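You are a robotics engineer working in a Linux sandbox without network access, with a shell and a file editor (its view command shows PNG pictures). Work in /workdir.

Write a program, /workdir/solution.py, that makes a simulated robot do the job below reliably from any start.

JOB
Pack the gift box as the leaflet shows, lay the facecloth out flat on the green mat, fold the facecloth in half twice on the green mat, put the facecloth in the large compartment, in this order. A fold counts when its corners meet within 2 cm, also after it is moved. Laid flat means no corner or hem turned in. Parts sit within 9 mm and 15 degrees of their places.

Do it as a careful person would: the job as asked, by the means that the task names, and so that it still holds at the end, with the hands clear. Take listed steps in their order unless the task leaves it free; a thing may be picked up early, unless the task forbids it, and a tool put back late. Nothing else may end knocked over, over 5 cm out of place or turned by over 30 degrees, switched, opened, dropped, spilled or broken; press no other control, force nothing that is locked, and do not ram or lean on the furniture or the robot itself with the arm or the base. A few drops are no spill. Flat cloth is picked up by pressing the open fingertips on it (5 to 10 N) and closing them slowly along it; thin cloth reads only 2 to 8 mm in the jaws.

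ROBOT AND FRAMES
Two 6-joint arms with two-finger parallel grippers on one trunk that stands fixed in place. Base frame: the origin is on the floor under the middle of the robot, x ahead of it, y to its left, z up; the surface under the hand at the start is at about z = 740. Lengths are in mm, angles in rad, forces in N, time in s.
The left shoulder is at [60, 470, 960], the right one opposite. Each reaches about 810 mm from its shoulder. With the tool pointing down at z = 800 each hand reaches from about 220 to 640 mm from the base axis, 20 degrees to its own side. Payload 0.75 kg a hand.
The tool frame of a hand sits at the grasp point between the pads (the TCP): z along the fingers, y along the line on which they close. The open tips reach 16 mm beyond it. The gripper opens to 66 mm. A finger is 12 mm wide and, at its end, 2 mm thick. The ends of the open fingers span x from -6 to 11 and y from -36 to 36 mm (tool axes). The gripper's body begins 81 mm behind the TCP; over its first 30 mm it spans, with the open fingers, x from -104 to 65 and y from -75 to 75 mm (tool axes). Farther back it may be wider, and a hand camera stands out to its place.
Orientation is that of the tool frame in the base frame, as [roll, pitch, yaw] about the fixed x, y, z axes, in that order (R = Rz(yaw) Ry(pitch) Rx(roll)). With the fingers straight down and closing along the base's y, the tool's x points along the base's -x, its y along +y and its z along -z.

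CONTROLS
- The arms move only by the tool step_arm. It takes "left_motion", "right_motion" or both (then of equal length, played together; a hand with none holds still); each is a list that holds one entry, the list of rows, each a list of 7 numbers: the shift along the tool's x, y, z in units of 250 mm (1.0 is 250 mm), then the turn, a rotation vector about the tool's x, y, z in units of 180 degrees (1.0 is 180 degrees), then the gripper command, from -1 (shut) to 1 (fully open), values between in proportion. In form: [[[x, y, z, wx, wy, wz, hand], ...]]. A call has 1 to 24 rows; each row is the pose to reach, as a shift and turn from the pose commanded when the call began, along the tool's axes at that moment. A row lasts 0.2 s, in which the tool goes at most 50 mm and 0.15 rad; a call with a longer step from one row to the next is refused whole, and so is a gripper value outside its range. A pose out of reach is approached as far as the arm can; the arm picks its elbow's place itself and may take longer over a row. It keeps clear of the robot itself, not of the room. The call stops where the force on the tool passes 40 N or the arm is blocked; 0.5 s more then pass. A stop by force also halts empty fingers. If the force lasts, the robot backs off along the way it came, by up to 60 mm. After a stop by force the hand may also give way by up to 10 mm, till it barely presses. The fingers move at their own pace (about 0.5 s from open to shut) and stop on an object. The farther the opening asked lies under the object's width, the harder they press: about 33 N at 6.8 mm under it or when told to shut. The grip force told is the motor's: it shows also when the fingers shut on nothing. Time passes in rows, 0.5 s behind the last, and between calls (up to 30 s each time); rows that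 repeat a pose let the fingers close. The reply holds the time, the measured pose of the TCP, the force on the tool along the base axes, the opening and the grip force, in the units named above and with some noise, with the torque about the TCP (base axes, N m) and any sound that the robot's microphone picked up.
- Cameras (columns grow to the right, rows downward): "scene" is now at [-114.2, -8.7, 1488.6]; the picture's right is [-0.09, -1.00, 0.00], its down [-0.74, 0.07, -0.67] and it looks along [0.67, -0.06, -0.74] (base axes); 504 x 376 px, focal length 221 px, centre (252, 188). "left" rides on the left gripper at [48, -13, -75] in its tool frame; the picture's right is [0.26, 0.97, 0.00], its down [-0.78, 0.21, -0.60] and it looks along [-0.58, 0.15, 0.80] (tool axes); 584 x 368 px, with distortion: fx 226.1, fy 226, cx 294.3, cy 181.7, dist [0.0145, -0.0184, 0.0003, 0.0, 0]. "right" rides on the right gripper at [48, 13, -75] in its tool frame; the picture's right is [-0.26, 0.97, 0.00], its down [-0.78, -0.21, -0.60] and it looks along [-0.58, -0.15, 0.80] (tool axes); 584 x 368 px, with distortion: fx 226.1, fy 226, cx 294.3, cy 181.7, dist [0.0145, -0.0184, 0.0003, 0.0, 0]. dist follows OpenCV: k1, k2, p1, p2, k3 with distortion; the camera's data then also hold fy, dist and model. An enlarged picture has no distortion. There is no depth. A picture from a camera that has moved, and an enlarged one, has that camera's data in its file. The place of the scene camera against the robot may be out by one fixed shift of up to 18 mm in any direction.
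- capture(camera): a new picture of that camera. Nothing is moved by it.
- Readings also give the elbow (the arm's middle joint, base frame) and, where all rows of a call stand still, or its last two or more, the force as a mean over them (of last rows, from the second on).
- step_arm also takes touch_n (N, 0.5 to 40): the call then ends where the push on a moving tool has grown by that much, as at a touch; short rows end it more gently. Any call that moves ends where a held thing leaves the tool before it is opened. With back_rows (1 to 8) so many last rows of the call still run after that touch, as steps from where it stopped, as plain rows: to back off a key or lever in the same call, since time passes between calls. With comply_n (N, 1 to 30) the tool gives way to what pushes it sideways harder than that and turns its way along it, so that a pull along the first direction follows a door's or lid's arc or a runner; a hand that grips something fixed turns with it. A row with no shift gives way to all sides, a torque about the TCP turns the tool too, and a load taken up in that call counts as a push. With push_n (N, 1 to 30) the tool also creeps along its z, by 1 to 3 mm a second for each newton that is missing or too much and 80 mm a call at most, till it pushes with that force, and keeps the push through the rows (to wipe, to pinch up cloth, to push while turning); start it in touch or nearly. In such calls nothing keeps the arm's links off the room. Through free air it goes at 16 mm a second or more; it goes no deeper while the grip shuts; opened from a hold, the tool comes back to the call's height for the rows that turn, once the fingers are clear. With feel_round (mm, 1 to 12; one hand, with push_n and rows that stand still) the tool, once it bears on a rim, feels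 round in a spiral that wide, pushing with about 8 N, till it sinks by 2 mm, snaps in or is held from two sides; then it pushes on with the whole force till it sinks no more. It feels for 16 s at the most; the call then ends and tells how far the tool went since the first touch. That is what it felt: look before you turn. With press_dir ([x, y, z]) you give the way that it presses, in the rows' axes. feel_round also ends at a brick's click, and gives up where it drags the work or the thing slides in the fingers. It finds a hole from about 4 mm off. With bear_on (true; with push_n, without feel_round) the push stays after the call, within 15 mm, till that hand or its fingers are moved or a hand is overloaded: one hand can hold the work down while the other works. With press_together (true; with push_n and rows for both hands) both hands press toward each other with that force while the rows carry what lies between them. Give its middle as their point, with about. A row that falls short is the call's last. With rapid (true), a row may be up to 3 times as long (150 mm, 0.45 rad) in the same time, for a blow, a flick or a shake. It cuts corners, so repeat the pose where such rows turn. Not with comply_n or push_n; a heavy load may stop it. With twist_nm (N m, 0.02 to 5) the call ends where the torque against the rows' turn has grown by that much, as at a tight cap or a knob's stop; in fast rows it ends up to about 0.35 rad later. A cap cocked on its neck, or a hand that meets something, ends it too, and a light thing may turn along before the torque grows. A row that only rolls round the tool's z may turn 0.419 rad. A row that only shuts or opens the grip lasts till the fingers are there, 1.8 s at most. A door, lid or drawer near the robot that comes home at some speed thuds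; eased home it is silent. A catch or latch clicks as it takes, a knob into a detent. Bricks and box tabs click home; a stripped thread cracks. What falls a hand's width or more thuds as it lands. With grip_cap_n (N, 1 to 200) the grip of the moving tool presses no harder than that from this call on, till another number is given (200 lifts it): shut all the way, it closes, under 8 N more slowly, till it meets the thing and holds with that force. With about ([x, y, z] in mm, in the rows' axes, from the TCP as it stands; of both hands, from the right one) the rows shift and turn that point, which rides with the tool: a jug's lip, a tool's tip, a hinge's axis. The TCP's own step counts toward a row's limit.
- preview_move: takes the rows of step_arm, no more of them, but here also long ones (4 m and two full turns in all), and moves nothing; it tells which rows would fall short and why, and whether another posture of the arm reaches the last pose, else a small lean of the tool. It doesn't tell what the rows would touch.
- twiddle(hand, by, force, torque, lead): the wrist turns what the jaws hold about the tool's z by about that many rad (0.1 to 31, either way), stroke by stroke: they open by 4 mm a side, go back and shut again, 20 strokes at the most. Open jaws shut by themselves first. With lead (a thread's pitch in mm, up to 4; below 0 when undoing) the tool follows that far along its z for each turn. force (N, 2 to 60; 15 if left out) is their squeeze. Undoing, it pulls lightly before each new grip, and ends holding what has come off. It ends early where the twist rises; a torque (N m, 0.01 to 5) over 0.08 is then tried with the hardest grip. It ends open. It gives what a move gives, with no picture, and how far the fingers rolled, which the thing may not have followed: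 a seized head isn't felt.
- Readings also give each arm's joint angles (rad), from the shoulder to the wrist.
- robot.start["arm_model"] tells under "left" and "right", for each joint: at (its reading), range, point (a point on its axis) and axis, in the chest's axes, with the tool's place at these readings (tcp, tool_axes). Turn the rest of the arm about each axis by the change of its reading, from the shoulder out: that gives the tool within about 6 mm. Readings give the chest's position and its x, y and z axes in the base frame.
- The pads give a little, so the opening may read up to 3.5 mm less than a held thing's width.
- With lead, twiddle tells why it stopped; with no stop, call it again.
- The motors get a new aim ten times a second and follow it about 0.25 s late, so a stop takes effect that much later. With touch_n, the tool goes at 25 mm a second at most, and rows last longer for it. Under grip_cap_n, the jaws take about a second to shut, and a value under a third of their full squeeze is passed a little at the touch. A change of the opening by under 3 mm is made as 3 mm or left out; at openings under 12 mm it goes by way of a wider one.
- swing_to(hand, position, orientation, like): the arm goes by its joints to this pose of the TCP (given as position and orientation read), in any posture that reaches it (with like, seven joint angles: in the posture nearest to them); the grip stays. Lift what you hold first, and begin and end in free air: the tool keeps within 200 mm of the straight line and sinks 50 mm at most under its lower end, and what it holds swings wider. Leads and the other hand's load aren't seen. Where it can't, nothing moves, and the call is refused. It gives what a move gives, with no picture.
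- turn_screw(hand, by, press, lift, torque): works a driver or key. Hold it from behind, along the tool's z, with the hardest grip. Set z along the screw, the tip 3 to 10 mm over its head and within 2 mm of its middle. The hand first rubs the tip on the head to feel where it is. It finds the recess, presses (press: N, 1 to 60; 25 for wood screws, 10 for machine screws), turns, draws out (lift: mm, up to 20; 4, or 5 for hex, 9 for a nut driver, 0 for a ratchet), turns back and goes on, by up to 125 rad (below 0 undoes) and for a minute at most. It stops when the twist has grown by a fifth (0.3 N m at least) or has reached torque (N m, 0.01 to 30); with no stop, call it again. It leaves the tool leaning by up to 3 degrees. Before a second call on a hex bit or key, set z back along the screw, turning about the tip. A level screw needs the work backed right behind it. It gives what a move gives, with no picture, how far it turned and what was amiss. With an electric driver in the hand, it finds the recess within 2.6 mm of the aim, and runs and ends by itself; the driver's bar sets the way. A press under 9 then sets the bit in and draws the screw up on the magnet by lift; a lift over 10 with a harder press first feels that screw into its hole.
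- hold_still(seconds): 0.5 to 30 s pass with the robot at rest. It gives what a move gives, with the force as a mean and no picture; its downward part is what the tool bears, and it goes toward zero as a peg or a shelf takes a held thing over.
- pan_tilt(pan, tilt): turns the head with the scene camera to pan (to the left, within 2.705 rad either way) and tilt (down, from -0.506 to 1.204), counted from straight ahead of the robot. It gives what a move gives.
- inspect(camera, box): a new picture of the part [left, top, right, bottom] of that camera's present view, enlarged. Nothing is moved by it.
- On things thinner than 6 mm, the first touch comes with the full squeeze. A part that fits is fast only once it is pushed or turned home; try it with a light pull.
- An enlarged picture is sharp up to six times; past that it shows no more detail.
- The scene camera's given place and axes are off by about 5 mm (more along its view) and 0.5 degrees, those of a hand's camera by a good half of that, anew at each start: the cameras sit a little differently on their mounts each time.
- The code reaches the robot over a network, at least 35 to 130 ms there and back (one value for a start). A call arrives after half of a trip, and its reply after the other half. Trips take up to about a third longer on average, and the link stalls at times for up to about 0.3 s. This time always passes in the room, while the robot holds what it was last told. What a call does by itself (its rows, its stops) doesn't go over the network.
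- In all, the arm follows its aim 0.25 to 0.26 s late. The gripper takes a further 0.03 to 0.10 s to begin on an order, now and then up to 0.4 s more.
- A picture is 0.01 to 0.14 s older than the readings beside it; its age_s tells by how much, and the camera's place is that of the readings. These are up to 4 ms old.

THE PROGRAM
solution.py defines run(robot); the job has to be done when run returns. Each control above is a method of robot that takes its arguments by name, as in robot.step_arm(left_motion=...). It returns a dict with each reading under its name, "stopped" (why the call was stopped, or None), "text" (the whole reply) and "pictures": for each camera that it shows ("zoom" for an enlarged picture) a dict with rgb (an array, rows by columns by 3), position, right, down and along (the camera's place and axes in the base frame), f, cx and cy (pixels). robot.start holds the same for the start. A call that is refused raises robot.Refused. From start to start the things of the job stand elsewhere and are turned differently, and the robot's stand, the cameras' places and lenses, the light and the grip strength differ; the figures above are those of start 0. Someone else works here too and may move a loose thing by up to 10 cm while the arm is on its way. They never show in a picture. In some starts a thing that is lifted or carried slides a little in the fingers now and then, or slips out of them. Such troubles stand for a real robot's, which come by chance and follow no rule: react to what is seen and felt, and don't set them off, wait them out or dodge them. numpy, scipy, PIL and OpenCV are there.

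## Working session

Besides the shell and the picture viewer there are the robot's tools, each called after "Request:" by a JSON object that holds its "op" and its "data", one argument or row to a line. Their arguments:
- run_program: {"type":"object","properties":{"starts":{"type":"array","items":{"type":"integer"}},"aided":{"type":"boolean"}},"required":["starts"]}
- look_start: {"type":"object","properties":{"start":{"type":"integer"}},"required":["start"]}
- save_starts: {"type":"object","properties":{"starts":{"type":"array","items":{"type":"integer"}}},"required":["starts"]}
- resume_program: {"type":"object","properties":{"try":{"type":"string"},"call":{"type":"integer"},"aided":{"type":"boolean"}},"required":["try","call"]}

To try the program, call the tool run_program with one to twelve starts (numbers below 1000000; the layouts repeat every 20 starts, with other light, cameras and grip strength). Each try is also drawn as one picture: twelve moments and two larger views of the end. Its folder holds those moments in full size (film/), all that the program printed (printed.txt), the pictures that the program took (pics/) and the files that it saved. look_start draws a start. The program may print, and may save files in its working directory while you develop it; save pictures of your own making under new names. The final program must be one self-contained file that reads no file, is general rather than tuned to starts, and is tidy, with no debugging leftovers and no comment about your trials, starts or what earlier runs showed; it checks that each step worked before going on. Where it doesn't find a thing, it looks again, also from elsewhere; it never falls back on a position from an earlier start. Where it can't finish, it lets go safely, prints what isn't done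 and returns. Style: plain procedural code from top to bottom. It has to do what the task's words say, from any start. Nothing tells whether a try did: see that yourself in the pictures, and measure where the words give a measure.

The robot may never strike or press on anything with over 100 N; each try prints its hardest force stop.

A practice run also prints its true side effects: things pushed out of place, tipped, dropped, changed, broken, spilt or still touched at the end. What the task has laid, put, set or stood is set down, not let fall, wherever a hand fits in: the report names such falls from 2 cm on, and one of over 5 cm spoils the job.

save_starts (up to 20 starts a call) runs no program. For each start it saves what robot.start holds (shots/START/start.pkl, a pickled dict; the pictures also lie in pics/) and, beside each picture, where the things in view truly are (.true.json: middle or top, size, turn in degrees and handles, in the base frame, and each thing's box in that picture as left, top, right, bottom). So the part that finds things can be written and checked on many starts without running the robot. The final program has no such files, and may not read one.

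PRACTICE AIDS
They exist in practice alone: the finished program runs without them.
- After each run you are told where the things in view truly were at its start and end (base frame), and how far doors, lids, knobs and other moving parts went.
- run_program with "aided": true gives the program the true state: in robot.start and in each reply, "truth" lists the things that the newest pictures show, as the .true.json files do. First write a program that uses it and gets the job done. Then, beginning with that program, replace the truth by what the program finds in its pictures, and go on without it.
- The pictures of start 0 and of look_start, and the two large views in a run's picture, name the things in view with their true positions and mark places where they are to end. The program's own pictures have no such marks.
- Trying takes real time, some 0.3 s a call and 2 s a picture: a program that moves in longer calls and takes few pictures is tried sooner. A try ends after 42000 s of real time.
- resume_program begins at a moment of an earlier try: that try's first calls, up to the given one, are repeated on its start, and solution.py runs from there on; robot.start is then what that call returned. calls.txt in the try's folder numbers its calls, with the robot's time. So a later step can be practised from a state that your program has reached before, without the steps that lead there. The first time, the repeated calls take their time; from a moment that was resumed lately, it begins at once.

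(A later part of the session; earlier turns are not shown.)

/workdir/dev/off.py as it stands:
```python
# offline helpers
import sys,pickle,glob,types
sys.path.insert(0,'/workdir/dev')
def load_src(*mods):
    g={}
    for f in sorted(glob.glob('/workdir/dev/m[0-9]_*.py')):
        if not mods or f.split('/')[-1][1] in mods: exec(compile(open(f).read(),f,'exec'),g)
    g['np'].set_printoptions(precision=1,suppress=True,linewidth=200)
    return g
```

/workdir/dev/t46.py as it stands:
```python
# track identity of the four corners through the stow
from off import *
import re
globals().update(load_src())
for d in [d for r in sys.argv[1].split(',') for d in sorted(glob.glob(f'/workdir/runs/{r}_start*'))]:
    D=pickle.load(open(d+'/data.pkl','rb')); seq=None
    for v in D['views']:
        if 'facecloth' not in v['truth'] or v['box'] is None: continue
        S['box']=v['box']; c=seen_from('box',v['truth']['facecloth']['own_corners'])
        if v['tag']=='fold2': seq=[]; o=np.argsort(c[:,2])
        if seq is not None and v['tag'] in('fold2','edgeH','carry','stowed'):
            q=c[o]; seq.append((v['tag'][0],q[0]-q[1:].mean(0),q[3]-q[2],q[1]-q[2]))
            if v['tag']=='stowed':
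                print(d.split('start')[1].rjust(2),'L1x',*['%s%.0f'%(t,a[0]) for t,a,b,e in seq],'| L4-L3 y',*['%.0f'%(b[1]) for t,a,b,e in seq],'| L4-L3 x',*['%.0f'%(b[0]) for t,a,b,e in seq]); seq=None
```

```bash
cd /workdir; cat dev/m1_vision.py
```

```text
# ---------------------------------------------------------------- pictures

def told_camera(picture):
    u, _, vt = np.linalg.svd(np.stack([picture['right'], picture['down'], picture['along']], axis=1))
    return frame(u @ vt, picture['position'])


def camera_frame(view, errors=None):
    """Where the camera of a view truly was, given the calibrated errors of the head or of its arm."""
    name = view['name']
    if name == 'scene':
        errors = S['scene_error'] if errors is None else errors
        return frame(rot(errors[3:]) @ view['told'][:3, :3], view['told'][:3, 3] + errors[:3])
    errors = S['errors'][name] if errors is None else errors
    return true_tool(name, view['joints'], errors) @ frame(rot(errors[14:]), errors[11:14]) @ S['camera'][name]


def make_view(name, picture):
    view = dict(name=name, rgb=picture['rgb'], told=told_camera(picture), dist=picture.get('dist'),
                focal=vec(picture['f'], picture.get('fy', picture['f'])), centre=vec(picture['cx'], picture['cy']) - 0.5)
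    if name != 'scene':
        view['joints'] = model_joints(name, view['told'] @ np.linalg.inv(S['camera'][name]))
        view['width'] = opening(name)
    view['frame'] = camera_frame(view)
    return view


def look(name):
    S['whole'][name] = make_view(name, S['robot'].capture(camera=name)['pictures'][name])
    return S['whole'][name]


def look_at(points, margin=20.0, name='scene'):
    """An enlarged picture of these points and their surroundings."""
    whole = dict(S['whole'][name])
    if name != 'scene':
        whole['joints'] = read_joints(name)
    whole['frame'] = camera_frame(whole)
    points = np.atleast_2d(points)
    pixels = project(whole, points)
    pad = margin * whole['focal'][0] / norm(points.mean(0) - whole['frame'][:3, 3])
    size = vec(*whole['rgb'].shape[1::-1])
    box = [*np.clip(pixels.min(0) - pad, 0, size - 30), *np.clip(pixels.max(0) + pad, 30, size)]
    return make_view(name, S['robot'].inspect(camera=name, box=[int(round(edge)) for edge in box])['pictures']['zoom'])


def project(view, points, camera=None):
    """Pixel coordinates of points; those behind the camera land far outside the picture."""
    camera = view['frame'] if camera is None else camera
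    local = (np.asarray(points, float) - camera[:3, 3]) @ camera[:3, :3]
    flat = local[..., :2] / np.maximum(local[..., 2:], 1e-3)
    if view['dist'] is not None:
        k1, k2, p1, p2, k3 = view['dist']
        x, y = np.clip(flat[..., 0], -3, 3), np.clip(flat[..., 1], -3, 3)
        r2 = np.minimum(x * x + y * y, 2.8)
        gain = 1 + r2 * (k1 + r2 * (k2 + r2 * k3))
        flat = np.stack([x * gain + 2 * p1 * x * y + p2 * (r2 + 2 * x * x), y * gain + 2 * p2 * x * y + p1 * (r2 + 2 * y * y)], -1)
    return np.clip(flat * view['focal'] + view['centre'], -5000, 5000)


def sight_lines(view, pixels):
    """Unit directions from the camera through these pixels."""
    flat = (np.asarray(pixels, float) - view['centre']) / view['focal']
    if view['dist'] is not None:
        flat = cv2.undistortPoints(flat.reshape(-1, 1, 2), np.eye(3), np.array(view['dist'], float)).reshape(flat.shape)
    return unit(np.concatenate([flat, np.ones_like(flat[..., :1])], -1) @ view['frame'][:3, :3].T)


def on_level(view, pixels, z):
    """Where the sight lines through these pixels meet the level z."""
    eye, lines = view['frame'][:3, 3], sight_lines(view, pixels)
    return eye + lines * (z - eye[2]) / lines[..., 2:]


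def sample(image, pixels):
    """The image at fractional pixels of any array shape; zero outside it."""
    flat = np.asarray(pixels, np.float32).reshape(-1, 2)
    padded = np.zeros((-(-len(flat) // 1024) * 1024, 2), np.float32)
    padded[:len(flat)] = flat
    values = cv2.remap(np.asarray(image, np.float32), padded.reshape(-1, 1024, 2), None, cv2.INTER_LINEAR)
    return values.reshape(len(padded), -1)[:len(flat)].reshape(np.shape(pixels)[:-1] + image.shape[2:])


def in_picture(view, pixels, border=2):
    return np.all((pixels > border) & (pixels < vec(*view['rgb'].shape[1::-1]) - 1 - border), axis=-1)


def level_grid(x_range, y_range, z, pitch):
    """Points of a level grid, indexed [x, y]."""
    x, y = np.meshgrid(np.arange(*x_range, pitch), np.arange(*y_range, pitch), indexing='ij')
    return np.stack([x, y, np.full_like(x, z, dtype=float)], -1)


def blur(image, sigma):
    return cv2.GaussianBlur(np.asarray(image, np.float32), (0, 0), sigma)


def along_segments(segments, pitch):
    """Points along the segments, short of their ends, with the direction at each."""
    points, directions = [], []
    for a, b in np.array(segments, float):
        count = max(2, int(norm(b - a) / pitch))
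        points += [a + (b - a) * (k + 0.5) / count for k in range(count)]
        directions += [unit(b - a)] * count
    return np.array(points), np.array(directions)


def cross_sections(view, image, points, directions, offsets):
    """The image across the model's edges: pixels, normals and one profile per point."""
    pixels = project(view, points)
    along = unit(project(view, points + directions) - pixels)
    normals = along[:, ::-1] * (-1, 1)
    across = pixels[:, None] + normals[:, None] * offsets[:, None]
    return pixels, normals, sum(sample(image, across + k * along[:, None]) for k in (-1.5, 0, 1.5)) / 3


def peaks(response, offsets, weights=1.0):
    """Offset and height of the best inner maximum in each row of the response."""
    inner = (response[:, 1:-1] >= response[:, :-2]) & (response[:, 1:-1] > response[:, 2:])
    best = ((response * weights)[:, 1:-1] * inner).argmax(1) + 1
    rows = np.arange(len(best))
    before, top, after = (response[rows, best + k] for k in (-1, 0, 1))
    fraction = np.clip(0.5 * (before - after) / np.minimum(before - 2 * top + after, -1e-9), -1, 1)
    return offsets[best] + fraction * (offsets[1] - offsets[0]), top * inner[rows, best - 1]


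def finger_points(width):
    """Corner points of the two fingers in the tool frame, at this opening."""
    shape = vec(*[(x, y + width / 2, z) for z, xs, thick in FINGER for x in xs for y in (0, thick)])
    return shape, shape * (1, -1, 1)


def body_parts(hand='right'):
    """Points on a gripper's camera, wrist and body, in the tool frame."""
    camera = carry(S['camera'][hand], np.concatenate([level_grid((-21, 22), (-21, 22), z, 14).reshape(-1, 3) for z in (0, -25)]))
    wrist = np.array([45 * heading(angle) - z * UP for angle in range(0, 360, 30) for z in (130, 160, 190, 220)])
    return camera, wrist, np.concatenate([level_grid((-104, 66), (-75, 76), z, 18.75).reshape(-1, 3) for z in (-81, -111)])


def hull_mask(view, points, grow=0, camera=None):
    mask = np.zeros(view['rgb'].shape[:2], np.uint8)
    outline = cv2.convexHull(np.round(project(view, points, camera) * 8).astype(np.int32))
    cv2.fillConvexPoly(mask, outline, 1, shift=3)
    if grow:
        cv2.polylines(mask, [outline], True, 1, 2 * grow, shift=3)
    return mask > 0


def clear_of_fingers(view, margin=10):
    """The pixels that a hand camera's own fingers leave free."""
    clear = np.ones(view['rgb'].shape[:2], bool)
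    if view['name'] != 'scene':
        for finger in finger_points(view['width']):
            clear &= ~hull_mask(view, finger, margin, camera_mount(view['name']))
    return clear


def log_colour(view, sigma=0.7):
    return np.log(blur(view['rgb'], sigma) + 8)


def greenness(view, sigma=0.7):
    """log(green / red): high on the mat, near zero on wood and cloth, low on the red box."""
    colour = log_colour(view, sigma)
    return colour[..., 1] - colour[..., 0]


def search_places(scorings, centre, reach, yaws, pitch=4.0):
    """Try a model at every place around `centre`; returns scores [yaw, x, y] and the places.

    A scoring is (view, image, model points, weights): the image is summed over the points.
    """
    count = int(reach / pitch)
    scores = np.zeros((len(yaws), 2 * count + 1, 2 * count + 1), np.float32)
    for view, image, points, weights in scorings:
        pad = int(np.hypot(points[:, 0], points[:, 1]).max() / pitch) + 2
        half = (count + pad + 0.5) * pitch
        for z in np.unique(points[:, 2]):
            grid = level_grid(*[(c - half + pitch / 2, c + half) for c in centre[:2]], z, pitch)
            layer, chosen = sample(image, project(view, grid)), points[:, 2] == z
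            for k, yaw in enumerate(yaws):
                cells = np.round(points[chosen] @ rot_z(np.radians(yaw)).T / pitch).astype(int) + pad
                for (i, j, _), weight in zip(cells, weights[chosen]):
                    scores[k] += weight * layer[i:i + 2 * count + 1, j:j + 2 * count + 1]
    offsets = np.arange(-count, count + 1) * pitch
    return scores, (np.asarray(yaws, float), centre[0] + offsets, centre[1] + offsets)


def best_place(scores, axes):
    k, i, j = np.unravel_index(scores.argmax(), scores.shape)
    return vec(axes[1][i], axes[2][j], axes[0][k]), float(scores[k, i, j])


def camera_mount(hand):
    errors = S['errors'][hand]
    return frame(rot(errors[14:]), errors[11:14]) @ S['camera'][hand]


def camera_pose(hand, eye, target, yaw, dip=17.0):
    """The hand pose that puts its camera at `eye`, with the target `dip` degrees off the fingers' line toward their gap."""
    mount, turn = camera_mount(hand)[:3, 3], rot_z(np.radians(yaw)) @ DOWN
    gaze, wanted = turn @ unit(vec(-np.tan(np.radians(dip)), -mount[1] / 91, 1)), unit(target - eye)
    turn = rot(unit(np.cross(gaze, wanted)) * np.arccos(np.clip(gaze @ wanted, -1, 1))) @ turn
    return frame_pose(hand, frame(turn, eye - turn @ mount))


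def free_margin(hand, pose, points):
    """By how many pixels the points would keep off the picture's edge and the open fingers."""
    view = dict(S['whole'][hand], width=66.0)
    if 'room' not in S['whole'][hand]:
        S['whole'][hand]['room'] = ndimage.distance_transform_edt(np.pad(clear_of_fingers(view, 4), 1))[1:-1, 1:-1]
    return float(sample(S['whole'][hand]['room'], project(view, points, pose_frame(pose) @ camera_mount(hand))).min())
```

```bash
cd /workdir; grep -n "STOP" runs/051_start9/log.txt | cut -c1-300; grep -n -B12 -A12 "hand on the other arm" runs/051_start9/log.txt | cut -c1-220 | head -70; grep -c "other arm" runs/05[01]_start*/log.txt | grep -v ':0'; cat dev/x_common.py | head -150
```

```text
21:[113 170s 545r] STOP step_arm stopped in row 2 (left hand): the held thing left the tool; the commanded pose is now the measured one
47:[151 248s 902r] STOP step_arm stopped in row 4 (right hand): the held thing left the tool; the commanded pose is now the measured one
108:[266 451s 1743r] STOP step_arm stopped in row 1 (left hand): the held thing left the tool; the commanded pose is now the measured one
125:[330 555s 2416r] STOP step_arm stopped in row 2 (left hand): the arm was blocked (hand on the other arm); the commanded pose is now the measured one
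129:[335 557s 2421r] STOP step_arm stopped in row 7 (right hand): the arm was blocked (hand on the other arm); the commanded pose is now the measured one
113-[293 491s 2034r] tip [348.2 196.1 946.5] residual 1.6327859161814264 ring 79
114-[300 499s 2073r] tip [303.5 125.4 886. ] residual 1.1899373363702022 ring 145
115-[307 507s 2111r] tip [307.3  65.1 892.6] residual 1.9757939433596605 ring 212
116-[312 524s 2208r] grab 3.3 18.3
117-[312 524s 2208r] take_lowest_corner -> True {'left': (6.7, 16.0, [163, 190, 191, 151]), 'right': (3.3, 18.3, [67, 32, 28, 88])}
118-[315 531s 2258r] stretch 196.2764693675346 186.49866088020764
119-[317 533s 2275r] cloth tent [[412, -5, 961], [423, -48, 982], [419, -49, 974], [389, 12, 966]] sides [49, 9, 68, 29] 0.16
120-[318 538s 2308r] lay_tent -> True {'left': (5.9, 16.6, [167, 219, 221, 155]), 'right': (3.3, 17.8, [44, 34, 28, 69])}
121-[324 543s 2355r] TEXT left hand out of reach, approached as far as the arm can: row 1 (row 1: the arm would meet the other arm; short by 3.0 mm and 0.017 rad)
122-[327 545s 2367r] survey area 0.16 [([347, 144], 7.4, 22), ([363, 80], 16.4, 5), ([265, 10], 22.3, 79), ([311, 13], 22.5, 69), ([232, 116], 22.7, 12)]
123-[327 545s 2367r] pinch -> False {'right': (3.3, 16.9, [31, 34, 28, 64])}
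124-[329 553s 2415r] TEXT right hand out of reach, approached as far as the arm can: row 6 (row 6: the arm would meet the other arm; short by 7.0 mm and 0.0 rad)
125:[330 555s 2416r] STOP step_arm stopped in row 2 (left hand): the arm was blocked (hand on the other arm); the commanded pose is now the measured one
126-[332 556s 2418r] mat [ 0.1 -0.1  0. ] 258 269
127-[332 556s 2418r] cloth flat [[243, 19, 762], [281, -47, 759], [270, -47, 756], [231, 47, 765]] sides [76, 11, 102, 31] 0.21
128-[332 556s 2418r] flat area 0.274 hems [137.7 209.3  87.4 145.7] bulge 52 mid [-80.5 -76. ] flat False open 0.21
129:[335 557s 2421r] STOP step_arm stopped in row 7 (right hand): the arm was blocked (hand on the other arm); the commanded pose is now the measured one
130-[338 559s 2423r] TEXT left hand out of reach, approached as far as the arm can: row 1 (row 1: the arm would meet the other arm; short by 10.0 mm and 0.122 rad)
131-[342 561s 2426r] survey area 0.20 [([299, -22], 9.4, 31), ([233, 121], 9.6, 29), ([348, 147], 10.3, 25), ([349, 31], 10.6, 31), ([365, 107], 11.2, 13)]
132-[348 575s 2494r] pinch 3 [(13.3, 18.4, 17.8, 8.6)]
133-[350 577s 2516r] pinch -> True {'left': (10.4, 15.3, [146, 187, 191, 123])}
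134-[356 587s 2596r] take_lowest_corner -> False {'left': (9.2, 14.6, [138, 193, 193, 113])}
135-[365 610s 2731r] mat [ 0.2 -0.1 -0. ] 439 456
136-[365 610s 2731r] cloth flat [[319, 120, 747], [365, 100, 747], [360, 113, 747], [286, 128, 747]] sides [50, 14, 76, 34] 0.2
137-[365 610s 2731r] flat area 0.223 hems [106.5 131.1 114.3 142.5] bulge 20 mid [-75.   45.4] flat False open 0.2
138-[365 610s 2731r] Traceback (most recent call last):
139-  File "solution.py", line 2313, in run
140-    experiment(begin(robot))
141-    ~~~~~~~~~~^^^^^^^^^^^^^^
runs/050_start4/log.txt:2
runs/050_start6/log.txt:1
runs/051_start17/log.txt:1
runs/051_start9/log.txt:5

def snapmat(tag):
    H['tag'] = tag; v = look_at(mat_corners(), 70); cloth_log(tag); H['tag'] = None; return v
def calib_or_resume(resumed):
    if not resumed:
        log('calib', calibrate()); set_gauge(); ckpt('cal')
    S['skin'] = {hand: np.concatenate(body_parts(hand)) for hand in HANDS}
    if not S.get('goods'): S['goods'] = {name: cell_frame(name) for name in GOODS}
_survey = survey_cloth
def survey_cloth(hand='left'):
    H['tag'] = 'sv'; c = _survey(hand); H['tag'] = None
    H.setdefault('tops', []).append(dict(call=H['calls'], cloth=c, truth=corners() if H['truth'] else None))
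    log('survey area %.2f' % (c['area'] / SIDE ** 2), [(np.round(k['tip'][:2]).astype(int).tolist(), round(float(k['doubt']), 1), round(k['height'])) for k in c['corners'][:5]])
    return c
def grip_log(tag):
    c = corners()
    log(tag, {h: (opening(h), S['reply'][h + '_finger_force'], np.round(np.linalg.norm(c - tips_now(h), axis=1)).astype(int).tolist()) for h in HANDS if S['width'][h] < 5})
_flat_view = flat_view
def flat_view(height=3.0):
    tag = H.get('ftag', 'flat'); H['tag'] = tag; c = _flat_view(height); H['tag'] = None; cloth_log(tag)
    H.setdefault('tops', []).append(dict(call=H['calls'], cloth=c, truth=corners() if H['truth'] else None, open=lies_open()))
    log(tag, 'area %.3f' % (c['area'] / SIDE ** 2), 'hems', hem_lengths(c), 'bulge %.0f' % bulge(c), 'mid', seen_from('mat', c['middle'])[:2], 'flat', lies_flat(c), 'open', lies_open())
    return c
def lies_open(): return H['truth']['facecloth']['lies_open'] if H['truth'] else ''
def flat_log(tag):
    H['ftag'] = tag; c = flat_view(); H['ftag'] = 'flat'; return c
def snap(tag, points, margin):
    if H['truth']: H['tag'] = tag; look_at(points, margin); cloth_log(tag); H['tag'] = None
def traced(name):
    f = globals()[name]
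    def g(*a, **k):
        r = f(*a, **k)
        if H['truth']: grip_log('%s -> %s' % (name, r if isinstance(r, (bool, np.bool_)) else ''))
        else: log(name, r if isinstance(r, (bool, np.bool_)) else '')
        return r
    globals()[name] = g
for _n in ('pinch', 'take_lowest_corner', 'lay_tent', 'lay_square'): traced(_n)
def true_frame(t): return frame(rot_z(np.radians(t['yaw'])) @ rot_y(np.radians(t['tilt'])), t['centre'])
def true_good(name): return true_frame(truth_all()[name])
def tagged(tag, f, *a):
    H['tag'] = tag; v = f(*a); H['tag'] = None; return v
def gap_text(name, want):
    if not H['truth']: return ''
    t = true_good(name); d = seen_from('box', t[:3, 3]) - seen_from('box', want[:3, 3])
    yaw = 0 if is_can(name) else wrap(bearing(t[:3, 1]) - bearing(want[:3, 1]), 180)
    return 'd %s y%.0f t%.0f' % (d, yaw, np.degrees(np.arccos(np.clip(t[:3, 2] @ want[:3, 2], -1, 1))))
_play = play
def play(paths, widths, **options):
    if len(S.get('goods', ())) == 7 and H.get('watch'):
        for hand, poses in paths.items():
            gap, k = min((clearance(carry(pose_frame(p), S['skin'][hand])), k) for k, p in enumerate(poses))
            if gap < 5: log('CLOSE', hand, round(gap), poses[k], traceback.extract_stack()[-4].name)
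    return _play(paths, widths, **options)
_pinch_corner = pinch_corner
def pinch_corner(skip):
    if time.time() - H['t0'] > H.get('limit', 1e9): raise RuntimeError('time limit')
    return _pinch_corner(skip)
```

```bash
cd /workdir; for d in 050_start4 050_start6 051_start17; do grep -n -B5 -A2 "other arm" runs/$d/log.txt | cut -c1-200; echo; done; cat runs/051_start9/report.txt 2>/dev/null | head -30; ls runs/051_start9; grep -h "stretch" runs/05[01]_start*/log.txt | awk '{print int($NF)}' | sort -n | tr '\n' ' '
```

```text
424-[941 1527s 4141r] grab 6.9 18.7
425-[941 1527s 4141r] take_lowest_corner -> True {'left': (4.3, 20.5, [142, 130, 203, 202]), 'right': (6.9, 18.7, [51, 108, 28, 30])}
426-[945 1534s 4174r] stretch 216.21102705102663 202.2535350084923
427-[947 1536s 4186r] cloth tent [[448, 80, 956], [428, 118, 898], [456, 12, 968], [459, 10, 978]] sides [72, 130, 11, 74] 0.16
428-[948 1540s 4207r] lay_tent -> True {'left': (4.3, 21.1, [155, 120, 222, 225]), 'right': (6.6, 17.8, [52, 103, 24, 26])}
429:[954 1550s 4248r] TEXT left hand out of reach, approached as far as the arm can: row 2 (row 2: the arm would meet the other arm; short by 9.0 mm and 0.052 rad)
430:[957 1552s 4256r] TEXT left hand out of reach, approached as far as the arm can: row 3 (row 3: the arm would meet the other arm; short by 30.0 mm and 0.052 rad)
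431-[958 1554s 4257r] survey area 0.17 [([367, 93], 9.7, 19), ([366, 228], 10.1, 23), ([265, 132], 11.9, 0), ([270, 205], 12.7, 36), ([308, 236], 12.8, 40)]
432-[962 1561s 4293r] STOP step_arm stopped in row 1 (left hand): the force on the tool passed its limit at 42 N (the readings are from after the stop); the commanded pose is now the measured one

288-[545 884s 2357r] STOP step_arm stopped in row 1 (left hand): the held thing left the tool; the commanded pose is now the measured one
289-[547 888s 2374r] pinch 3 [(8.9, 18.5, 4.5, 13.1)]
290-[549 890s 2384r] pinch -> True {'left': (8.6, 17.9, [129, 171, 185, 136]), 'right': (2.7, 16.7, [47, 47, 33, 78])}
291-[552 895s 2408r] stretch 179.2931603228421 170.65548862342882
292-[554 898s 2422r] cloth sheet [[535, 135, 1002], [547, 69, 1052], [562, 63, 1027], [518, 220, 916]] sides [84, 30, 197, 122] 0.17
293:[556 901s 2453r] STOP step_arm stopped in row 13 (left hand): the arm was blocked (hand on the other arm); the commanded pose is now the measured one
294-[556 905s 2453r] lay_square ->  {'left': (5.9, 15.7, [129, 212, 233, 78]), 'right': (2.4, 15.9, [129, 48, 36, 149])}
295-[562 915s 2478r] mat [ 0.1 -0.1  0.1] 423 447

109-[290 482s 1967r] grab 3.3 16.2
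110-[290 482s 1967r] take_lowest_corner -> True {'left': (4.6, 13.7, [155, 197, 205, 144]), 'right': (3.3, 16.2, [64, 53, 34, 76])}
111-[292 487s 1999r] stretch 183.39306957483223 173.74837830217612
112-[294 489s 2015r] cloth tent [[533, 13, 1007], [522, -41, 1017], [526, -49, 986], [508, 9, 984]] sides [56, 32, 61, 34] 0.17
113-[295 494s 2045r] lay_tent -> True {'left': (4.6, 13.6, [142, 197, 199, 147]), 'right': (2.9, 14.7, [55, 55, 33, 41])}
114:[303 504s 2118r] TEXT left hand out of reach, approached as far as the arm can: row 1 (row 1: the arm would meet the other arm; short by 20.0 mm and 0.087 rad)
115-[304 505s 2120r] survey area 0.16 [([369, -17], 15.9, 37), ([421, 184], 16.6, 63), ([389, 9], 20.5, 35), ([464, 107], 21.6, 60), ([415, 20], 23.3, 43)]
116-[310 518s 2208r] pinch 3 [(10.6, 16.7, 20.2, 16.5)]

calls.txt
ck_cal.pkl
ck_fine_146.pkl
ck_fold1_168.pkl
ck_fold2_203.pkl
data.pkl
film
film.png
log.txt
pics
printed.txt
solution.py
170 173 186 190 195 202 209 209 210 211 212 213 217 222 224 225 226 226 227 228 228 230 231 232 232 233 234 236 236 237 237 238 238 238 240 241 242 242 242 243 244 244 244 244 245 245 246 247 247 248 248 248 248 248 249 249 249 250 250 250 250 250 250 251 251 251 251 251 252 252 252 252 253 253 253 253 254 254 254 254 254 255 255 255 255 255 255 256 256 256 256 256 256 256 257 257 257 257 257 257 258 258 258 258 259 259 259 259 260 261 262 262 263 264 264 264 265 267 267 269 270 271 271 272 273 273 273 283 286 290 290 291 298 302 308 311 312 313 320 324 330 338 340 346 354 357 358 362 367 368 369 371 371 371 372 375 376 377 378 378 378 378 378 378 379 380 380 380 382 383 383 383 383 384 384 384 384 384 384 384 384 384 385 385 385 385 385 385 386 386 386 387 387 387 387 387 387 388 388 388 388 388 389 390 390 390 390 391 391 391 392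 392 392 393 393 393 394 394 394 395 395 
```

```bash
cd /workdir; cat dev/m4_goods.py
```

```text
# ---------------------------------------------------------------- packing the goods

PAD = 8.0                                   # the middle of a grip lies this far beyond the TCP
CARTON_GRIP = 12.0                          # N
RIM = BOX_TOP - BOX_FLOOR


def finger_skin(width):
    """Points on the backs of both fingers, in the tool frame."""
    knots = vec(*[(z, *xs, thick) for z, xs, thick in FINGER[::-1]])
    points = []
    for z in np.linspace(knots[0, 0], TIP, 15):
        low, high, thick = (np.interp(z, knots[:, 0], knots[:, k]) for k in (1, 2, 3))
        points += [(x, side * (width / 2 + y), z) for x in (low, (low + high) / 2, high) for y in (thick / 2, thick) for side in (-1, 1)]
    return np.array(points)


def clearance(points, without=None):
    """How near these points come to the box's walls and cells, and to every good but one."""
    local = seen_from('box', points) - (0, 0, TABLE)
    inside = -distance_to_block(local - (-67.5, 0, 0), vec(97, BOX_WIDE - WALL, 500))
    gaps = [np.maximum(distance_to_block(local, vec(BOX_LONG, BOX_WIDE, BOX_TOP - TABLE)), inside)]
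    gaps += [distance_to_good(name, place, points) for name, place in S['goods'].items() if name != without]
    return min(gap.min() for gap in gaps)


def grip_frame(name, side, lean, depth):
    """The tool's frame in a good's frame: closing across this side (0 or 1), leaning, so deep under the top."""
    turn = rot_z(np.pi / 2 * (1 - side)) @ rot_y(-np.radians(lean)) @ DOWN
    return frame(turn, (GOODS[name]['size'][2] / 2 - depth) * UP - PAD * turn[:, 2])


def grip_cost(name, tool, width, lift):
    """What speaks against the right hand's coming down by `lift` to this tool frame, with its fingers so far apart."""
    pose = frame_pose('right', tool)
    if not all(reachable('right', shifted(pose, z * UP)) for z in (-3, lift)):
        return np.inf
    skins = carry(tool, finger_skin(width)), carry(tool, S['skin']['right'])
    fingers, body = (min(clearance(points, name), points[:, 2].min() - TABLE) for points in skins)
    if fingers < 0.5 or body < 3:
        return np.inf
    q = joints_for('right', pose)
    return 8 * max(0, 7 - fingers) + 2 * max(0, 18 - body) + 5 * abs(q[5]) + 8 * abs(q[3]) + 60 * max(0, 0.75 - q[2])


def hides_foot(name, goal, grip):
    """Whether the gripper's body would hide the foot of a good above this goal from the head camera."""
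    foot = carry(goal, (0, 0, -GOODS[name]['size'][2] / 2))
    sight = foot + np.arange(60, 300, 10)[:, None] * unit(S['whole']['scene']['frame'][:3, 3] - foot)
    return distance_to_block(carry(np.linalg.inv(goal @ grip), sight) - (-20, 0, -96), vec(85, 60, 15)).min() < 12


def turned(place, degrees):
    return place @ frame(rot_z(np.radians(degrees)), (0, 0, 0))


def travel_height(load=60.0):
    """The height at which the hand passes over everything, with this much hanging under it."""
    return max([good_corners(name, place)[:, 2].max() for name, place in S['goods'].items()] + [BOX_TOP]) + 25 + load


def rise(pose, height):
    """Waypoints straight up from the pose to this height, as far as the right arm's reach allows."""
    return [within_reach('right', shifted(pose, share * max(0, height - pose[2]) * UP)) for share in (0.33, 0.67, 1)]


def over_goal(goal, grip, height, back=0.0):
    """The hand pose that holds a good so high over the goal, and so far short of it."""
    return shifted(frame_pose('right', goal @ grip), height * UP - back * heading(S['box'][2]))


def carry_route(name, grip, start, goal):
    """The hand's way with a good from its place, over the other goods, to a spot short of the goal."""
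    height = travel_height(GOODS[name]['size'][2] / 2 + grip[2, 3])
    last = within_reach('right', over_goal(goal, grip, RIM + 30, 75 * (seen_from('box', goal[:3, 3])[0] > 0)))
    return rise(frame_pose('right', start @ grip), height) + rise(last, height)[-1:] + [last]


def route_is_reachable(route):
    poses = [a + share * (b - a) for a, b in zip(route, route[1:]) for share in np.linspace(0, 1, 9)]
    return all(joints_for('right', pose) is not None and reachable('right', within_reach('right', pose)) for pose in poses)


def plan_grip(name, goals):
    """The best way to take a good from where it is to one of the goals: (grip, start, goal, width), or None."""
    plans = []
    place = squared(name, S['goods'][name]) if is_can(name) else S['goods'][name]
    starts = [turned(place, angle) for angle in range(0, 360, 15 if is_can(name) else 180)]
    for side, lean, depth in itertools.product((1,) if is_can(name) else (0, 1), range(-72, 73, 6), (26, 20, 15)):
        grip, width = grip_frame(name, side, lean, depth), GOODS[name]['size'][side]
        if distance_to_good(name, np.eye(4), carry(grip, S['skin']['right'])).min() < 6:
            continue
        picks = [(grip_cost(name, start @ grip, min(66, width + 16), 45), k) for k, start in enumerate(starts) if abs((start @ grip)[2, 1]) < 0.25]
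        pick_cost, i = min(picks, default=(np.inf, 0))
        if pick_cost < np.inf:
            put_cost, j = min((grip_cost(name, goal @ grip, width + 5, RIM + 14) + 30 * hides_foot(name, goal, grip), k) for k, goal in enumerate(goals))
            plans.append((pick_cost + put_cost + abs(lean) / 3 + 1.5 * (26 - depth) + width / 3, grip, starts[i], goals[j], width))
    for cost, *plan in sorted(plans, key=lambda plan: plan[0]):
        if cost < np.inf and route_is_reachable(carry_route(name, *plan[:3])):
            return plan
    return None


def cell_goals(name):
    return [cell_frame(name, 90 + angle) for angle in range(0, 360, 15 if is_can(name) else 180)]


def spare_goals(name):
    """Places in the large compartment where a good can be stood to be gripped anew."""
    return [flat_frame(*in_box(-60, y, BOX_FLOOR + GOODS[name]['size'][2] / 2), yaw) for y in (-45, 0, 45) for yaw in range(0, 360, 30)]


def holds_good(width):
    return abs(opening('right') - width + 1) < 4 and S['reply']['right_finger_force'] > 4


def pick_up(name, grip, start, width, wary):
    """Hover over a good, see that it is still there, and grip it; returns its place, or None."""
    hover = within_reach('right', over_goal(start, grip, 50))
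    go('right', rise(hover, travel_height())[-1:] + [hover], 66, step=40, turn=7.5, rest=1)
    view = look('right')
    start = fit_resting(name, start, [view, *S['overview']])[0]
    score = edge_score(name, start[None], [view], [screens(view, name)], 1.5)[0]
    log('hover', name, round(score, 2), gap_text(name, start))  #D
    if score < (0.3 if wary else 0.15):
        del S['goods'][name]
        return None
    go('right', within_reach('right', over_goal(start, grip, 42)), min(66, width + 16))
    settle('right', within=1.5, tries=2)
    if not go('right', over_goal(start, grip, 0), step=12, rest=1) or tool_now('right')[2, 3] > S['aim']['right'][2] + 8:
        return None
    for _ in range(4):
        play({'right': [S['aim']['right']] * 5}, {'right': [0] * 5}, grip_cap_n=200 if is_can(name) else CARTON_GRIP)
        if S['reply']['right_finger_force'] > 7:
            break
    log('gripped', opening('right'), S['reply']['right_finger_force'])  #D
    return start if holds_good(width) else None


def grip_seen(name, grip):
    """Measure how the good lies in the hand, with the hand's camera and the head's; None if it is not seen there."""
    place = tool_now('right') @ np.linalg.inv(grip)
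    views = [look('right'), look_at(good_corners(name, place), 50)]
    views[1]['hand'] = [carry(tool_now('right'), part) for part in (*finger_points(opening('right')), *body_parts())]
    for doubt in (2, 6, 14):
        fitted, score = fit_good(name, place, views, np.r_[doubt, 1.5, doubt, np.radians([1, doubt, 1])], tool_now('right')[:3, :3])
        log('  seen', doubt, round(score, 2), fitted[:3, 3] - place[:3, 3], 'err', gap_text(name, fitted))  #D
        if score > 0.36:
            S['goods'][name] = fitted
            return np.linalg.inv(fitted) @ tool_now('right')
    return None


def set_down(name, grip, goal, width):
    """Line the held good up over the goal and lower it to the box's floor; True once it stands there."""
    for _ in range(3):
        for height in (RIM + 12, RIM + 5):
            before, grip = grip, grip_seen(name, grip)
            if grip is None or not holds_good(width):
                return False
            go('right', within_reach('right', over_goal(goal, grip, height)), step=15)
            settle('right', within=1, tries=2)
        go('right', over_goal(goal, grip, RIM - 12), step=6, rest=1)
        if tool_now('right')[2, 3] < S['aim']['right'][2] + 5:
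            go('right', over_goal(goal, grip, -1.5), step=8, rest=1)
            seen = grip_seen(name, grip)
            gap = (tool_now('right') @ np.linalg.inv(grip if seen is None else seen))[:3, 3] - goal[:3, 3]
            log('  down', gap, tool_now('right')[:3, 3] - S['aim']['right'][:3])  #D
            if norm(gap[:2]) < 8 and gap[2] < 6:
                return True
        go('right', within_reach('right', over_goal(goal, grip, RIM + 15)), step=10)
    return False


def let_good_go(width):
    """Open just enough to come free, and rise."""
    set_jaws({'right': min(66, width + 6)}, grip_cap_n=200)
    go('right', rise(S['aim']['right'], S['aim']['right'][2] + 60), step=15)


def lower_again(name, grip, place):
    """Take a good that is still in the hand back to a place, and lower it until it stands."""
    height = travel_height(GOODS[name]['size'][2] / 2 + grip[2, 3])
    go('right', rise(S['aim']['right'], height) + rise(over_goal(place, grip, 0), height)[::-1])
    go('right', over_goal(place, grip, -2), step=8, touch_n=10)
    S['goods'][name] = place


def move_good(name, wary):
    """One try at taking a good to its cell, or else to a spot from where it can be; True if it then stands in its cell."""
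    plan = plan_grip(name, cell_goals(name)) or plan_grip(name, spare_goals(name))
    if plan is None:
        raise RuntimeError(f'no way was found to grip the {name}')
    grip, start, goal, width = plan
    start = pick_up(name, grip, start, width, wary)
    if start is not None:
        route, box = carry_route(name, grip, start, goal), place_frame(S['box'])
        if go('right', route[0], step=15):
            go('right', route[1:], rest=1)
        if holds_good(width) and follow('box', look_at_box()):
            goal = place_frame(S['box']) @ np.linalg.inv(box) @ goal
            if grip_cost(name, goal @ grip, width + 5, RIM + 5) < np.inf and set_down(name, grip, goal, width):
                S['goods'][name] = goal
                let_good_go(width)
                view = look('right')
                park('right')
                return stands_in_cell(name, [view, look_at_box()])
        if holds_good(width):
            lower_again(name, grip, start)
    let_good_go(width + 10)
    return False


def pack_goods():
    """Put the goods into their cells in the leaflet's order, looking at all of them afresh before each try."""
    S['goods'], S['packed'] = {}, []
    for name in GOODS:
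        for attempt in range(10):
            if survey_goods(name, attempt % 2 == 1):
                near_cell = norm((S['goods'][name] - cell_frame(name))[:3, 3]) < 15
                if near_cell and stands_in_cell(name, S['overview'][:1]) or move_good(name, attempt == 0):
                    S['packed'].append(name)
                    break
        else:
            raise RuntimeError(f'the {name} is not in its cell')
```

```bash
cd /workdir/dev; python3 t46.py 050,051; cat t45.py; cat sheet.py
```

```text
 0 L1x f5 e17 c13 c14 s13 | L4-L3 y 7 8 20 17 15 | L4-L3 x 7 2 5 1 -1
 0 L1x f7 e11 c5 c5 s5 | L4-L3 y 11 12 17 29 14 | L4-L3 x 2 1 4 2 -0
 0 L1x f7 e12 c9 c10 s9 | L4-L3 y 22 22 10 13 25 | L4-L3 x 2 -1 1 1 -3
13 L1x f4 e6 c9 c4 s3 | L4-L3 y 7 10 9 10 13 | L4-L3 x 4 2 1 1 -1
13 L1x f7 e15 c13 c12 s15 | L4-L3 y 25 26 17 17 31 | L4-L3 x 7 2 7 4 -4
15 L1x f4 e7 c2 c4 s4 | L4-L3 y 13 17 21 19 16 | L4-L3 x 5 -1 4 -1 -2
15 L1x f10 e23 c21 c21 s24 | L4-L3 y 5 9 20 17 9 | L4-L3 x 1 -4 1 -4 -6
16 L1x f12 e16 c13 c13 s15 | L4-L3 y 10 12 19 18 15 | L4-L3 x 6 3 8 1 -1
16 L1x f8 e20 c21 c19 s16 | L4-L3 y 10 13 15 16 16 | L4-L3 x 12 12 9 9 6
17 L1x f11 e15 c7 c4 s1 | L4-L3 y 10 11 21 13 7 | L4-L3 x 3 0 -2 0 1
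17 L1x f11 e11 c11 c4 s-0 | L4-L3 y 9 10 13 19 7 | L4-L3 x 2 1 6 4 3
 2 L1x f4 e12 c9 c10 s10 | L4-L3 y 10 14 15 14 16 | L4-L3 x 3 -2 1 -3 -5
 2 L1x f3 e7 c3 c6 s3 | L4-L3 y 9 13 30 15 14 | L4-L3 x 8 2 8 2 -0
 2 L1x f7 e17 c13 c13 s15 | L4-L3 y 10 13 16 15 14 | L4-L3 x 3 -1 4 -1 -2
 3 L1x f6 e16 c10 c16 s10 | L4-L3 y 12 13 10 22 14 | L4-L3 x 3 0 5 4 -1
 3 L1x f-8 e-8 c-10 c-0 s-6 | L4-L3 y 14 15 26 29 16 | L4-L3 x 3 1 4 -1 1
 4 L1x f12 e17 c15 c16 s17 | L4-L3 y 12 15 14 14 17 | L4-L3 x 2 -0 3 -1 -4
 4 L1x f12 e13 c16 c14 s10 | L4-L3 y 17 20 27 41 21 | L4-L3 x 3 -0 7 18 -3
 6 L1x f8 e14 c14 c12 s13 | L4-L3 y 9 13 19 14 14 | L4-L3 x 0 -6 -1 -6 -6
 6 L1x f9 e6 c6 c7 s4 | L4-L3 y 9 13 20 16 15 | L4-L3 x 4 2 1 1 2
 7 L1x f4 e10 c13 c6 s6 | L4-L3 y 11 14 19 16 15 | L4-L3 x -1 -1 -4 -4 -4
 7 L1x f3 e7 c12 c6 s5 | L4-L3 y 11 14 30 20 16 | L4-L3 x 2 -2 2 -4 -3
 7 L1x f-4 e-1 c3 c2 s-1 | L4-L3 y 11 14 6 12 17 | L4-L3 x 5 2 1 1 -3
 1 L1x f5 e6 c6 c5 c1 s3 | L4-L3 y 12 14 20 19 17 15 | L4-L3 x 6 2 -1 -2 2 2
10 L1x f3 e17 c13 c16 c14 s15 | L4-L3 y 14 16 15 16 13 16 | L4-L3 x 4 2 4 3 3 -0
12 L1x f7 e8 e10 e13 c-68 c-57 c-57 s-54 | L4-L3 y 11 13 11 10 4 5 12 6 | L4-L3 x 5 3 2 4 7 5 8 -0
12 L1x f5 e6 e11 c10 c11 c6 s13 | L4-L3 y 7 6 9 13 12 23 9 | L4-L3 x -0 -0 -8 -16 -16 -17 -5
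13 L1x f5 e7 c11 c3 c2 s2 | L4-L3 y 12 14 14 17 12 16 | L4-L3 x 2 -1 -2 -3 0 -2
14 L1x f4 e7 c11 c4 c2 s4 | L4-L3 y 11 15 17 17 15 16 | L4-L3 x 4 -1 -1 -3 -1 -3
14 L1x f2 e4 c7 c4 c-2 s4 | L4-L3 y 22 22 31 29 27 20 | L4-L3 x 2 -1 -8 -8 -0 -2
17 L1x f7 e16 c16 c16 c13 s14 | L4-L3 y 12 15 15 16 13 18 | L4-L3 x 4 0 0 -2 0 -4
17 L1x f7 e8 c-1 c-1 c-3 s-8 | L4-L3 y 11 13 12 14 12 13 | L4-L3 x 6 4 5 4 5 6
19 L1x f8 e5 c10 c6 c-0 s4 | L4-L3 y 12 12 8 9 12 13 | L4-L3 x 2 1 5 4 2 1
19 L1x f5 e6 c23 c3 c-2 s-2 | L4-L3 y 13 15 13 13 12 13 | L4-L3 x 5 3 6 4 8 3
 3 L1x f3 e2 c17 c3 c1 s0 | L4-L3 y 10 12 13 15 9 15 | L4-L3 x 1 -2 0 -4 0 -2
 4 L1x f-3 e-2 c18 c10 c-0 s-2 | L4-L3 y 14 16 32 21 14 18 | L4-L3 x 4 2 -11 -6 5 -1
 4 L1x f9 e9 c8 c11 c7 s9 | L4-L3 y 12 12 16 15 16 16 | L4-L3 x 5 3 3 2 3 1
 5 L1x f-0 e15 c12 c12 c11 s10 | L4-L3 y 8 11 13 13 18 14 | L4-L3 x 1 -2 1 -1 5 -4
 9 L1x f7 e15 c14 c13 c14 s13 | L4-L3 y 10 12 13 13 11 16 | L4-L3 x 4 -0 -0 -1 -1 -3
import re,glob,sys
for d in [d for r in sys.argv[1].split(',') for d in sorted(glob.glob(f'/workdir/runs/{r}_start*'))]:
    for l in open(d+'/log.txt'):
        l=re.sub(r'\s+',' ',l).replace(', ',',')
        if m:=re.search(r'STACK1 (.).*? (.).*a (\S+) b (\S+) sR (\S+) sL (\S+)',l): print('\n'+d.split('start')[1],m.group(2),*m.groups()[2:],end=' ')
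        if m:=re.search(r'STACK2.*xy (\d+) \[(\[.*?\])\] at',l): print('| M',m.group(1),m.group(2),end=' ')
        if m:=re.search(r'SPREAD \w+ (\S+)',l): print('e'+m.group(1),end=' ')
        if m:=re.search(r'LAID (\S+)',l): print('| L'+m.group(1),end=' ')
        if m:=re.search(r'STACK3.*xy (\d+) \[(\[.*?\])\] at (.*)',l): print('B',m.group(1),m.group(2),m.group(3),end=' ')
# usage: sheet.py runs(comma) tagregex width cols [starts]  -> v/a.png ; pictures from data.pkl
import sys,glob,pickle,re,numpy as np
from PIL import Image, ImageDraw
import os
if os.path.exists('/workdir/v/a.png'): os.remove('/workdir/v/a.png')
run,rx,w,cols=sys.argv[1],sys.argv[2],int(sys.argv[3]),int(sys.argv[4])
dirs=[d for r in run.split(',') for d in sorted(glob.glob(f'/workdir/runs/{r}_start*'),key=lambda d:int(re.findall(r'start(\d+)',d)[0]))]
if len(sys.argv)>5: dirs=[d for d in dirs if re.findall(r'start(\d+)',d)[0] in sys.argv[5].split(',')]
rows=[]
for d in dirs:
    try: D=pickle.load(open(d+'/data.pkl','rb'))
    except Exception: continue
    ims=[]
    for v in D['views']:
        if v['tag'] and re.fullmatch(rx,v['tag']):
            i=Image.fromarray(v['view']['rgb']); s=min(w/i.width,w*0.8/i.height); i=i.resize((int(i.width*s),int(i.height*s)),Image.LANCZOS)
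            ImageDraw.Draw(i).text((3,3),f"{d.split('start')[1]} {v['tag']} c{v['call']}",fill=(255,0,255)); ims.append(i)
    if ims: rows.append(ims)
if cols<0: flat=[i for r in rows for i in r]; cols=-cols; rows=[flat]
rows=[r[k:k+cols] for r in rows for k in range(0,len(r),cols)]
if not rows: rows=[[Image.new('RGB',(50,20))]]
hs=[max(i.height for i in r) for r in rows]
W=Image.new('RGB',(w*cols,sum(hs))); y=0
for r,h in zip(rows,hs):
    for k,i in enumerate(r): W.paste(i,(k*w,y))
    y+=h
W.save('/workdir/v/a.png'); print(W.size)
```

```bash
cd /workdir/dev; cat harness.py; cat x18.py x22.py x23.py
```

```text
# ======== dev harness
import pickle, time, os, traceback
np.set_printoptions(precision=1, suppress=True, linewidth=220)
H = dict(calls=0, views=[], truth=None, t0=time.time(), log=open('log.txt', 'w'))
def log(*a):
    print(f"[{H['calls']} {S['reply'].get('clock',0):.0f}s {time.time()-H['t0']:.0f}r]", *a, file=H['log'], flush=True)
class Rec:
    def __init__(s, r): s.r = r; s.start = r.start; s.Refused = r.Refused; s.see(r.start)
    def see(s, x):
        if x.get('truth'):
            H['truth'] = H['truth'] or {}
            for t in x['truth']: H['truth'][t['name'] + ('' if 'centre' in t else '_top')] = t
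    def __getattr__(s, n):
        def f(**k):
            H['calls'] += 1
            x = getattr(s.r, n)(**k); s.see(x)
            if x.get('stopped'): log('STOP', n, x['stopped'])
            for line in x.get('text', '').split('\n'):
                if 'sound' in line or 'short' in line: log('TEXT', line[:200])
            return x
        return f
_make_view = make_view
def make_view(name, picture):
    v = _make_view(name, picture)
    H['views'].append(dict(call=H['calls'], view=dict(v), truth=truth_all(), tools={h: tool_now(h) for h in HANDS}, widths={h: opening(h) for h in HANDS}, tag=H.get('tag'),
                           mat=S.get('mat'), box=S.get('box')))
    return v
def gauge():
    if 'gauge' in S: return S['gauge']
    return np.eye(4)
def set_gauge():
    T = H['truth']
    if not T: return
    a, b = np.array(T['green mat']['centre']), np.array(T['gift box']['centre'])
    R = rot_z(np.radians(bearing(S['mat'][:2] - S['box'][:2]) - bearing(a - b)))
    S['gauge'] = frame(R, np.r_[(S['mat'][:2] + S['box'][:2]) / 2 - (R @ (a + b) / 2)[:2], 0])
    log('gauge', S['gauge'][:3, 3], np.degrees(rotvec(R)), 'dist err', norm(S['mat'][:2] - S['box'][:2]) - norm((a - b)[:2]))
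def truth_all():
    out = {}
    for n, t in (H['truth'] or {}).items():
        t = dict(t)
        for k in ('centre', 'own_corners', 'corners'):
            if k in t: t[k] = carry(gauge(), t[k])
        if 'yaw' in t: t['yaw'] += np.degrees(rotvec(gauge())[2])
        out[n] = t
    return out
def corners(): return truth_all()['facecloth']['own_corners']
def cloth_log(tag=''):
    if not H['truth']: return
    c = corners(); log('cloth', tag, np.round(c).astype(int).tolist(), 'sides', np.round([norm(c[i] - c[i - 1]) for i in (1, 2, 3, 0)]).astype(int).tolist(), H['truth']['facecloth']['lies_open'])
def show(tag, h):
    log(tag, h, 'aim', S['aim'][h], 'err', tool_now(h)[:3, 3] - S['aim'][h][:3], 'F', S['reply'][h + '_ft_force'], 'w', opening(h), S['reply'][h + '_finger_force'])
def ckpt(name):
    S['reply'] = S['robot'].hold_still(seconds=0.5)
    pickle.dump(({k: v for k, v in S.items() if k not in ('robot', 'overview')}, H['calls'], H['truth']), open(f'ck_{name}.pkl', 'wb')); log('CKPT', name, H['calls'])
def begin(robot):
    """fresh start, or the checkpoint whose readings equal robot.start"""
    robot = Rec(robot)
    if robot.start.get('clock', 0) == 0:
        start_robot(robot); return None
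    import glob
    for f in sorted(glob.glob('/workdir/runs/*/ck_*.pkl'), reverse=True):
        s, calls, truth = pickle.load(open(f, 'rb'))
        r = s['reply']
        if abs(r['clock'] - robot.start['clock']) < 0.3 and all(norm(np.subtract(r[h + '_position'], robot.start[h + '_position'])) < 0.5 for h in HANDS):
            S.update(s); S['robot'] = robot; S['reply'] = robot.start; H['calls'] = calls; H['truth'] = {**(truth or {}), **(H['truth'] or {})} or None; log('resumed', f); return f
    raise Exception('no checkpoint')
def run(robot):
    try:
        experiment(begin(robot))
    except Exception:
        log(traceback.format_exc()); print(traceback.format_exc().split('\n')[-2][:200])
    pickle.dump(dict(views=H['views'], tops=H.get('tops'), spreads=H.get('spreads'), S={k: v for k, v in S.items() if k not in ('robot', 'overview')}), open('data.pkl', 'wb'))
    log('end')
def stack(frame='mat'):
    c = seen_from(frame, corners()) - (0, 0, MAT_TOP); return c[np.lexsort((c[:, 2], c[:, 1] > c[:, 1].mean() + 60))].round().astype(int).tolist()
def spread():
    c = corners(); return '3d %.0f xy %.0f' % tuple(max(norm((a - b)[:k]) for a in c for b in c) for k in (3, 2))
def steps():
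    c = np.array(stack('box')); return spread() + ' ' + str((c[1:] - c[0] * (1, 1, 0)).tolist()) + ' at ' + str(c[0].tolist())
def peek(tag, points=None):
    H['tag'] = tag; look_at(mat_corners() if points is None else points, 30); H['tag'] = None
def hem_view(cloth):
    H['tag'] = 'hem'; q = square_corners(cloth); look_at([q[0], q[1], q[0] + (40, 0, 0), q[1] + (40, 0, 0)], 15); H['tag'] = None
def fold1_text():
    r0, r1, l0, l1 = np.array(stack(), float)
    return 'a %.0f b %.0f sR %.0f sL %.0f' % (r0[0] - r1[0], l0[0] - l1[0], r0[1] - r1[1], l0[1] - l1[1])
def close_views(tag, point, yaw):
    peek(tag + 'H', [point + (-20, -20, 0), point + (40, 40, 0)]); first = True
    for turn, slant in ((45, 15), (20, 30), (45, 38), (70, 30)):
        out = heading(yaw + turn)
        for reach, spin in itertools.product((210, 250, 300), (0, -30, 30, -60, 60)):
            pose = camera_pose('right', point + reach * (np.cos(np.radians(slant)) * UP - np.sin(np.radians(slant)) * out), point, yaw + 60 + spin, 12)
            if reachable('right', pose) and has_room('right', pose):
                go('right', [within_reach('right', shifted(pose, 50 * UP)), pose][not first:], 66, rest=2, step=40); first = False
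                H['tag'] = tag; look_at([point], 60, 'right'); H['tag'] = None; log('VIEW', turn, slant, reach, spin)
                break
    park('right')


def pre_shift(cloth, where, shift, press):
    corner, along = short_end(cloth, -1); inward = np.cross(UP, along)
    stroke(corner + where[0] * along + where[1] * inward + 8 * UP, shift[0] * along + shift[1] * inward, press)
    cloth = flat_log('shifted'); log('SHIFTED', where, shift, press, fold1_text(), stack()); hem_view(cloth); return cloth
def end_widths(cloth):
    return [round(norm(nearest_rim(cloth, short_end(cloth, side)[0] + 25 * heading(S['mat'][2] - 90 * side) + 170 * heading(S['mat'][2])) - short_end(cloth, side)[0] - 25 * heading(S['mat'][2] - 90 * side))) for side in (-1, 1)]
def back_end(cloth, resumed, k=''):
    if 'fold' not in resumed:
        ok = first_fold(cloth); put_down(); cloth = flat_log('fold1'); log('STACK1', ok, fold1_text(), stack(), end_widths(cloth)); hem_view(cloth); ckpt('fold1%s' % k)
        if not ok or not 0.5 < cloth['area'] / SIDE ** 2 < 0.58: return 'f1'
    if 'fold2' not in resumed:
        ok = second_fold(cloth); put_down(); cloth = flat_log('fold2'); log('STACK2', ok, H.get('ease'), steps()); before = spread()
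        if not ok or cloth['area'] / SIDE ** 2 > 0.33: return 'f2'
        close_views('packet', short_end(cloth, -1)[0] + (15, 15, 12), S['mat'][2]); ckpt('fold2%s' % k)
    ok = stow_cloth(cloth); put_down(); H['tag'] = 'stowed'; look_at_box(); H['tag'] = None; log('STACK3', ok, steps())
    close_views('boxed', corners().mean(axis=0) + (10, 10, 0), S['box'][2])
    return before[-2:] + '>' + spread()[-2:]
def experiment(resumed):
    calib_or_resume(resumed); H['limit'] = 4200; H['always'] = True; out = []
    if not resumed:
        H['tag'] = 'g'; pack_goods(); H['tag'] = None
        for n in GOODS: log('final', n, gap_text(n, cell_frame(n)))
        out += [gap_text(n, cell_frame(n)) for n in GOODS if norm(true_good(n)[:3, 3] - cell_frame(n)[:3, 3]) > 6]; ckpt('goods')
    H['watch'] = True
    try:
        while True:
            cloth = flatten_cloth(); log('ACCEPT', lies_open(), stack()); ckpt('fine_%d' % H['calls']); out.append(int(fold_and_stow(cloth)))
    finally: print(out)
def experiment(resumed):
    calib_or_resume(resumed); H['limit'] = 2500; H['always'] = True; H['watch'] = True; out = []; odd = int(S['mat'][0]) % 2
    try:
        for k in range(9):
            H['lean'] = (52, 61)[(k + odd) % 2]
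            cloth = flatten_cloth(); log('ACCEPT', lies_open(), stack()); ckpt('fine_%d' % H['calls']); out.append(int(fold_and_stow(cloth)))
            if time.time() - H['t0'] > 2100: break
    finally: print(out)
```

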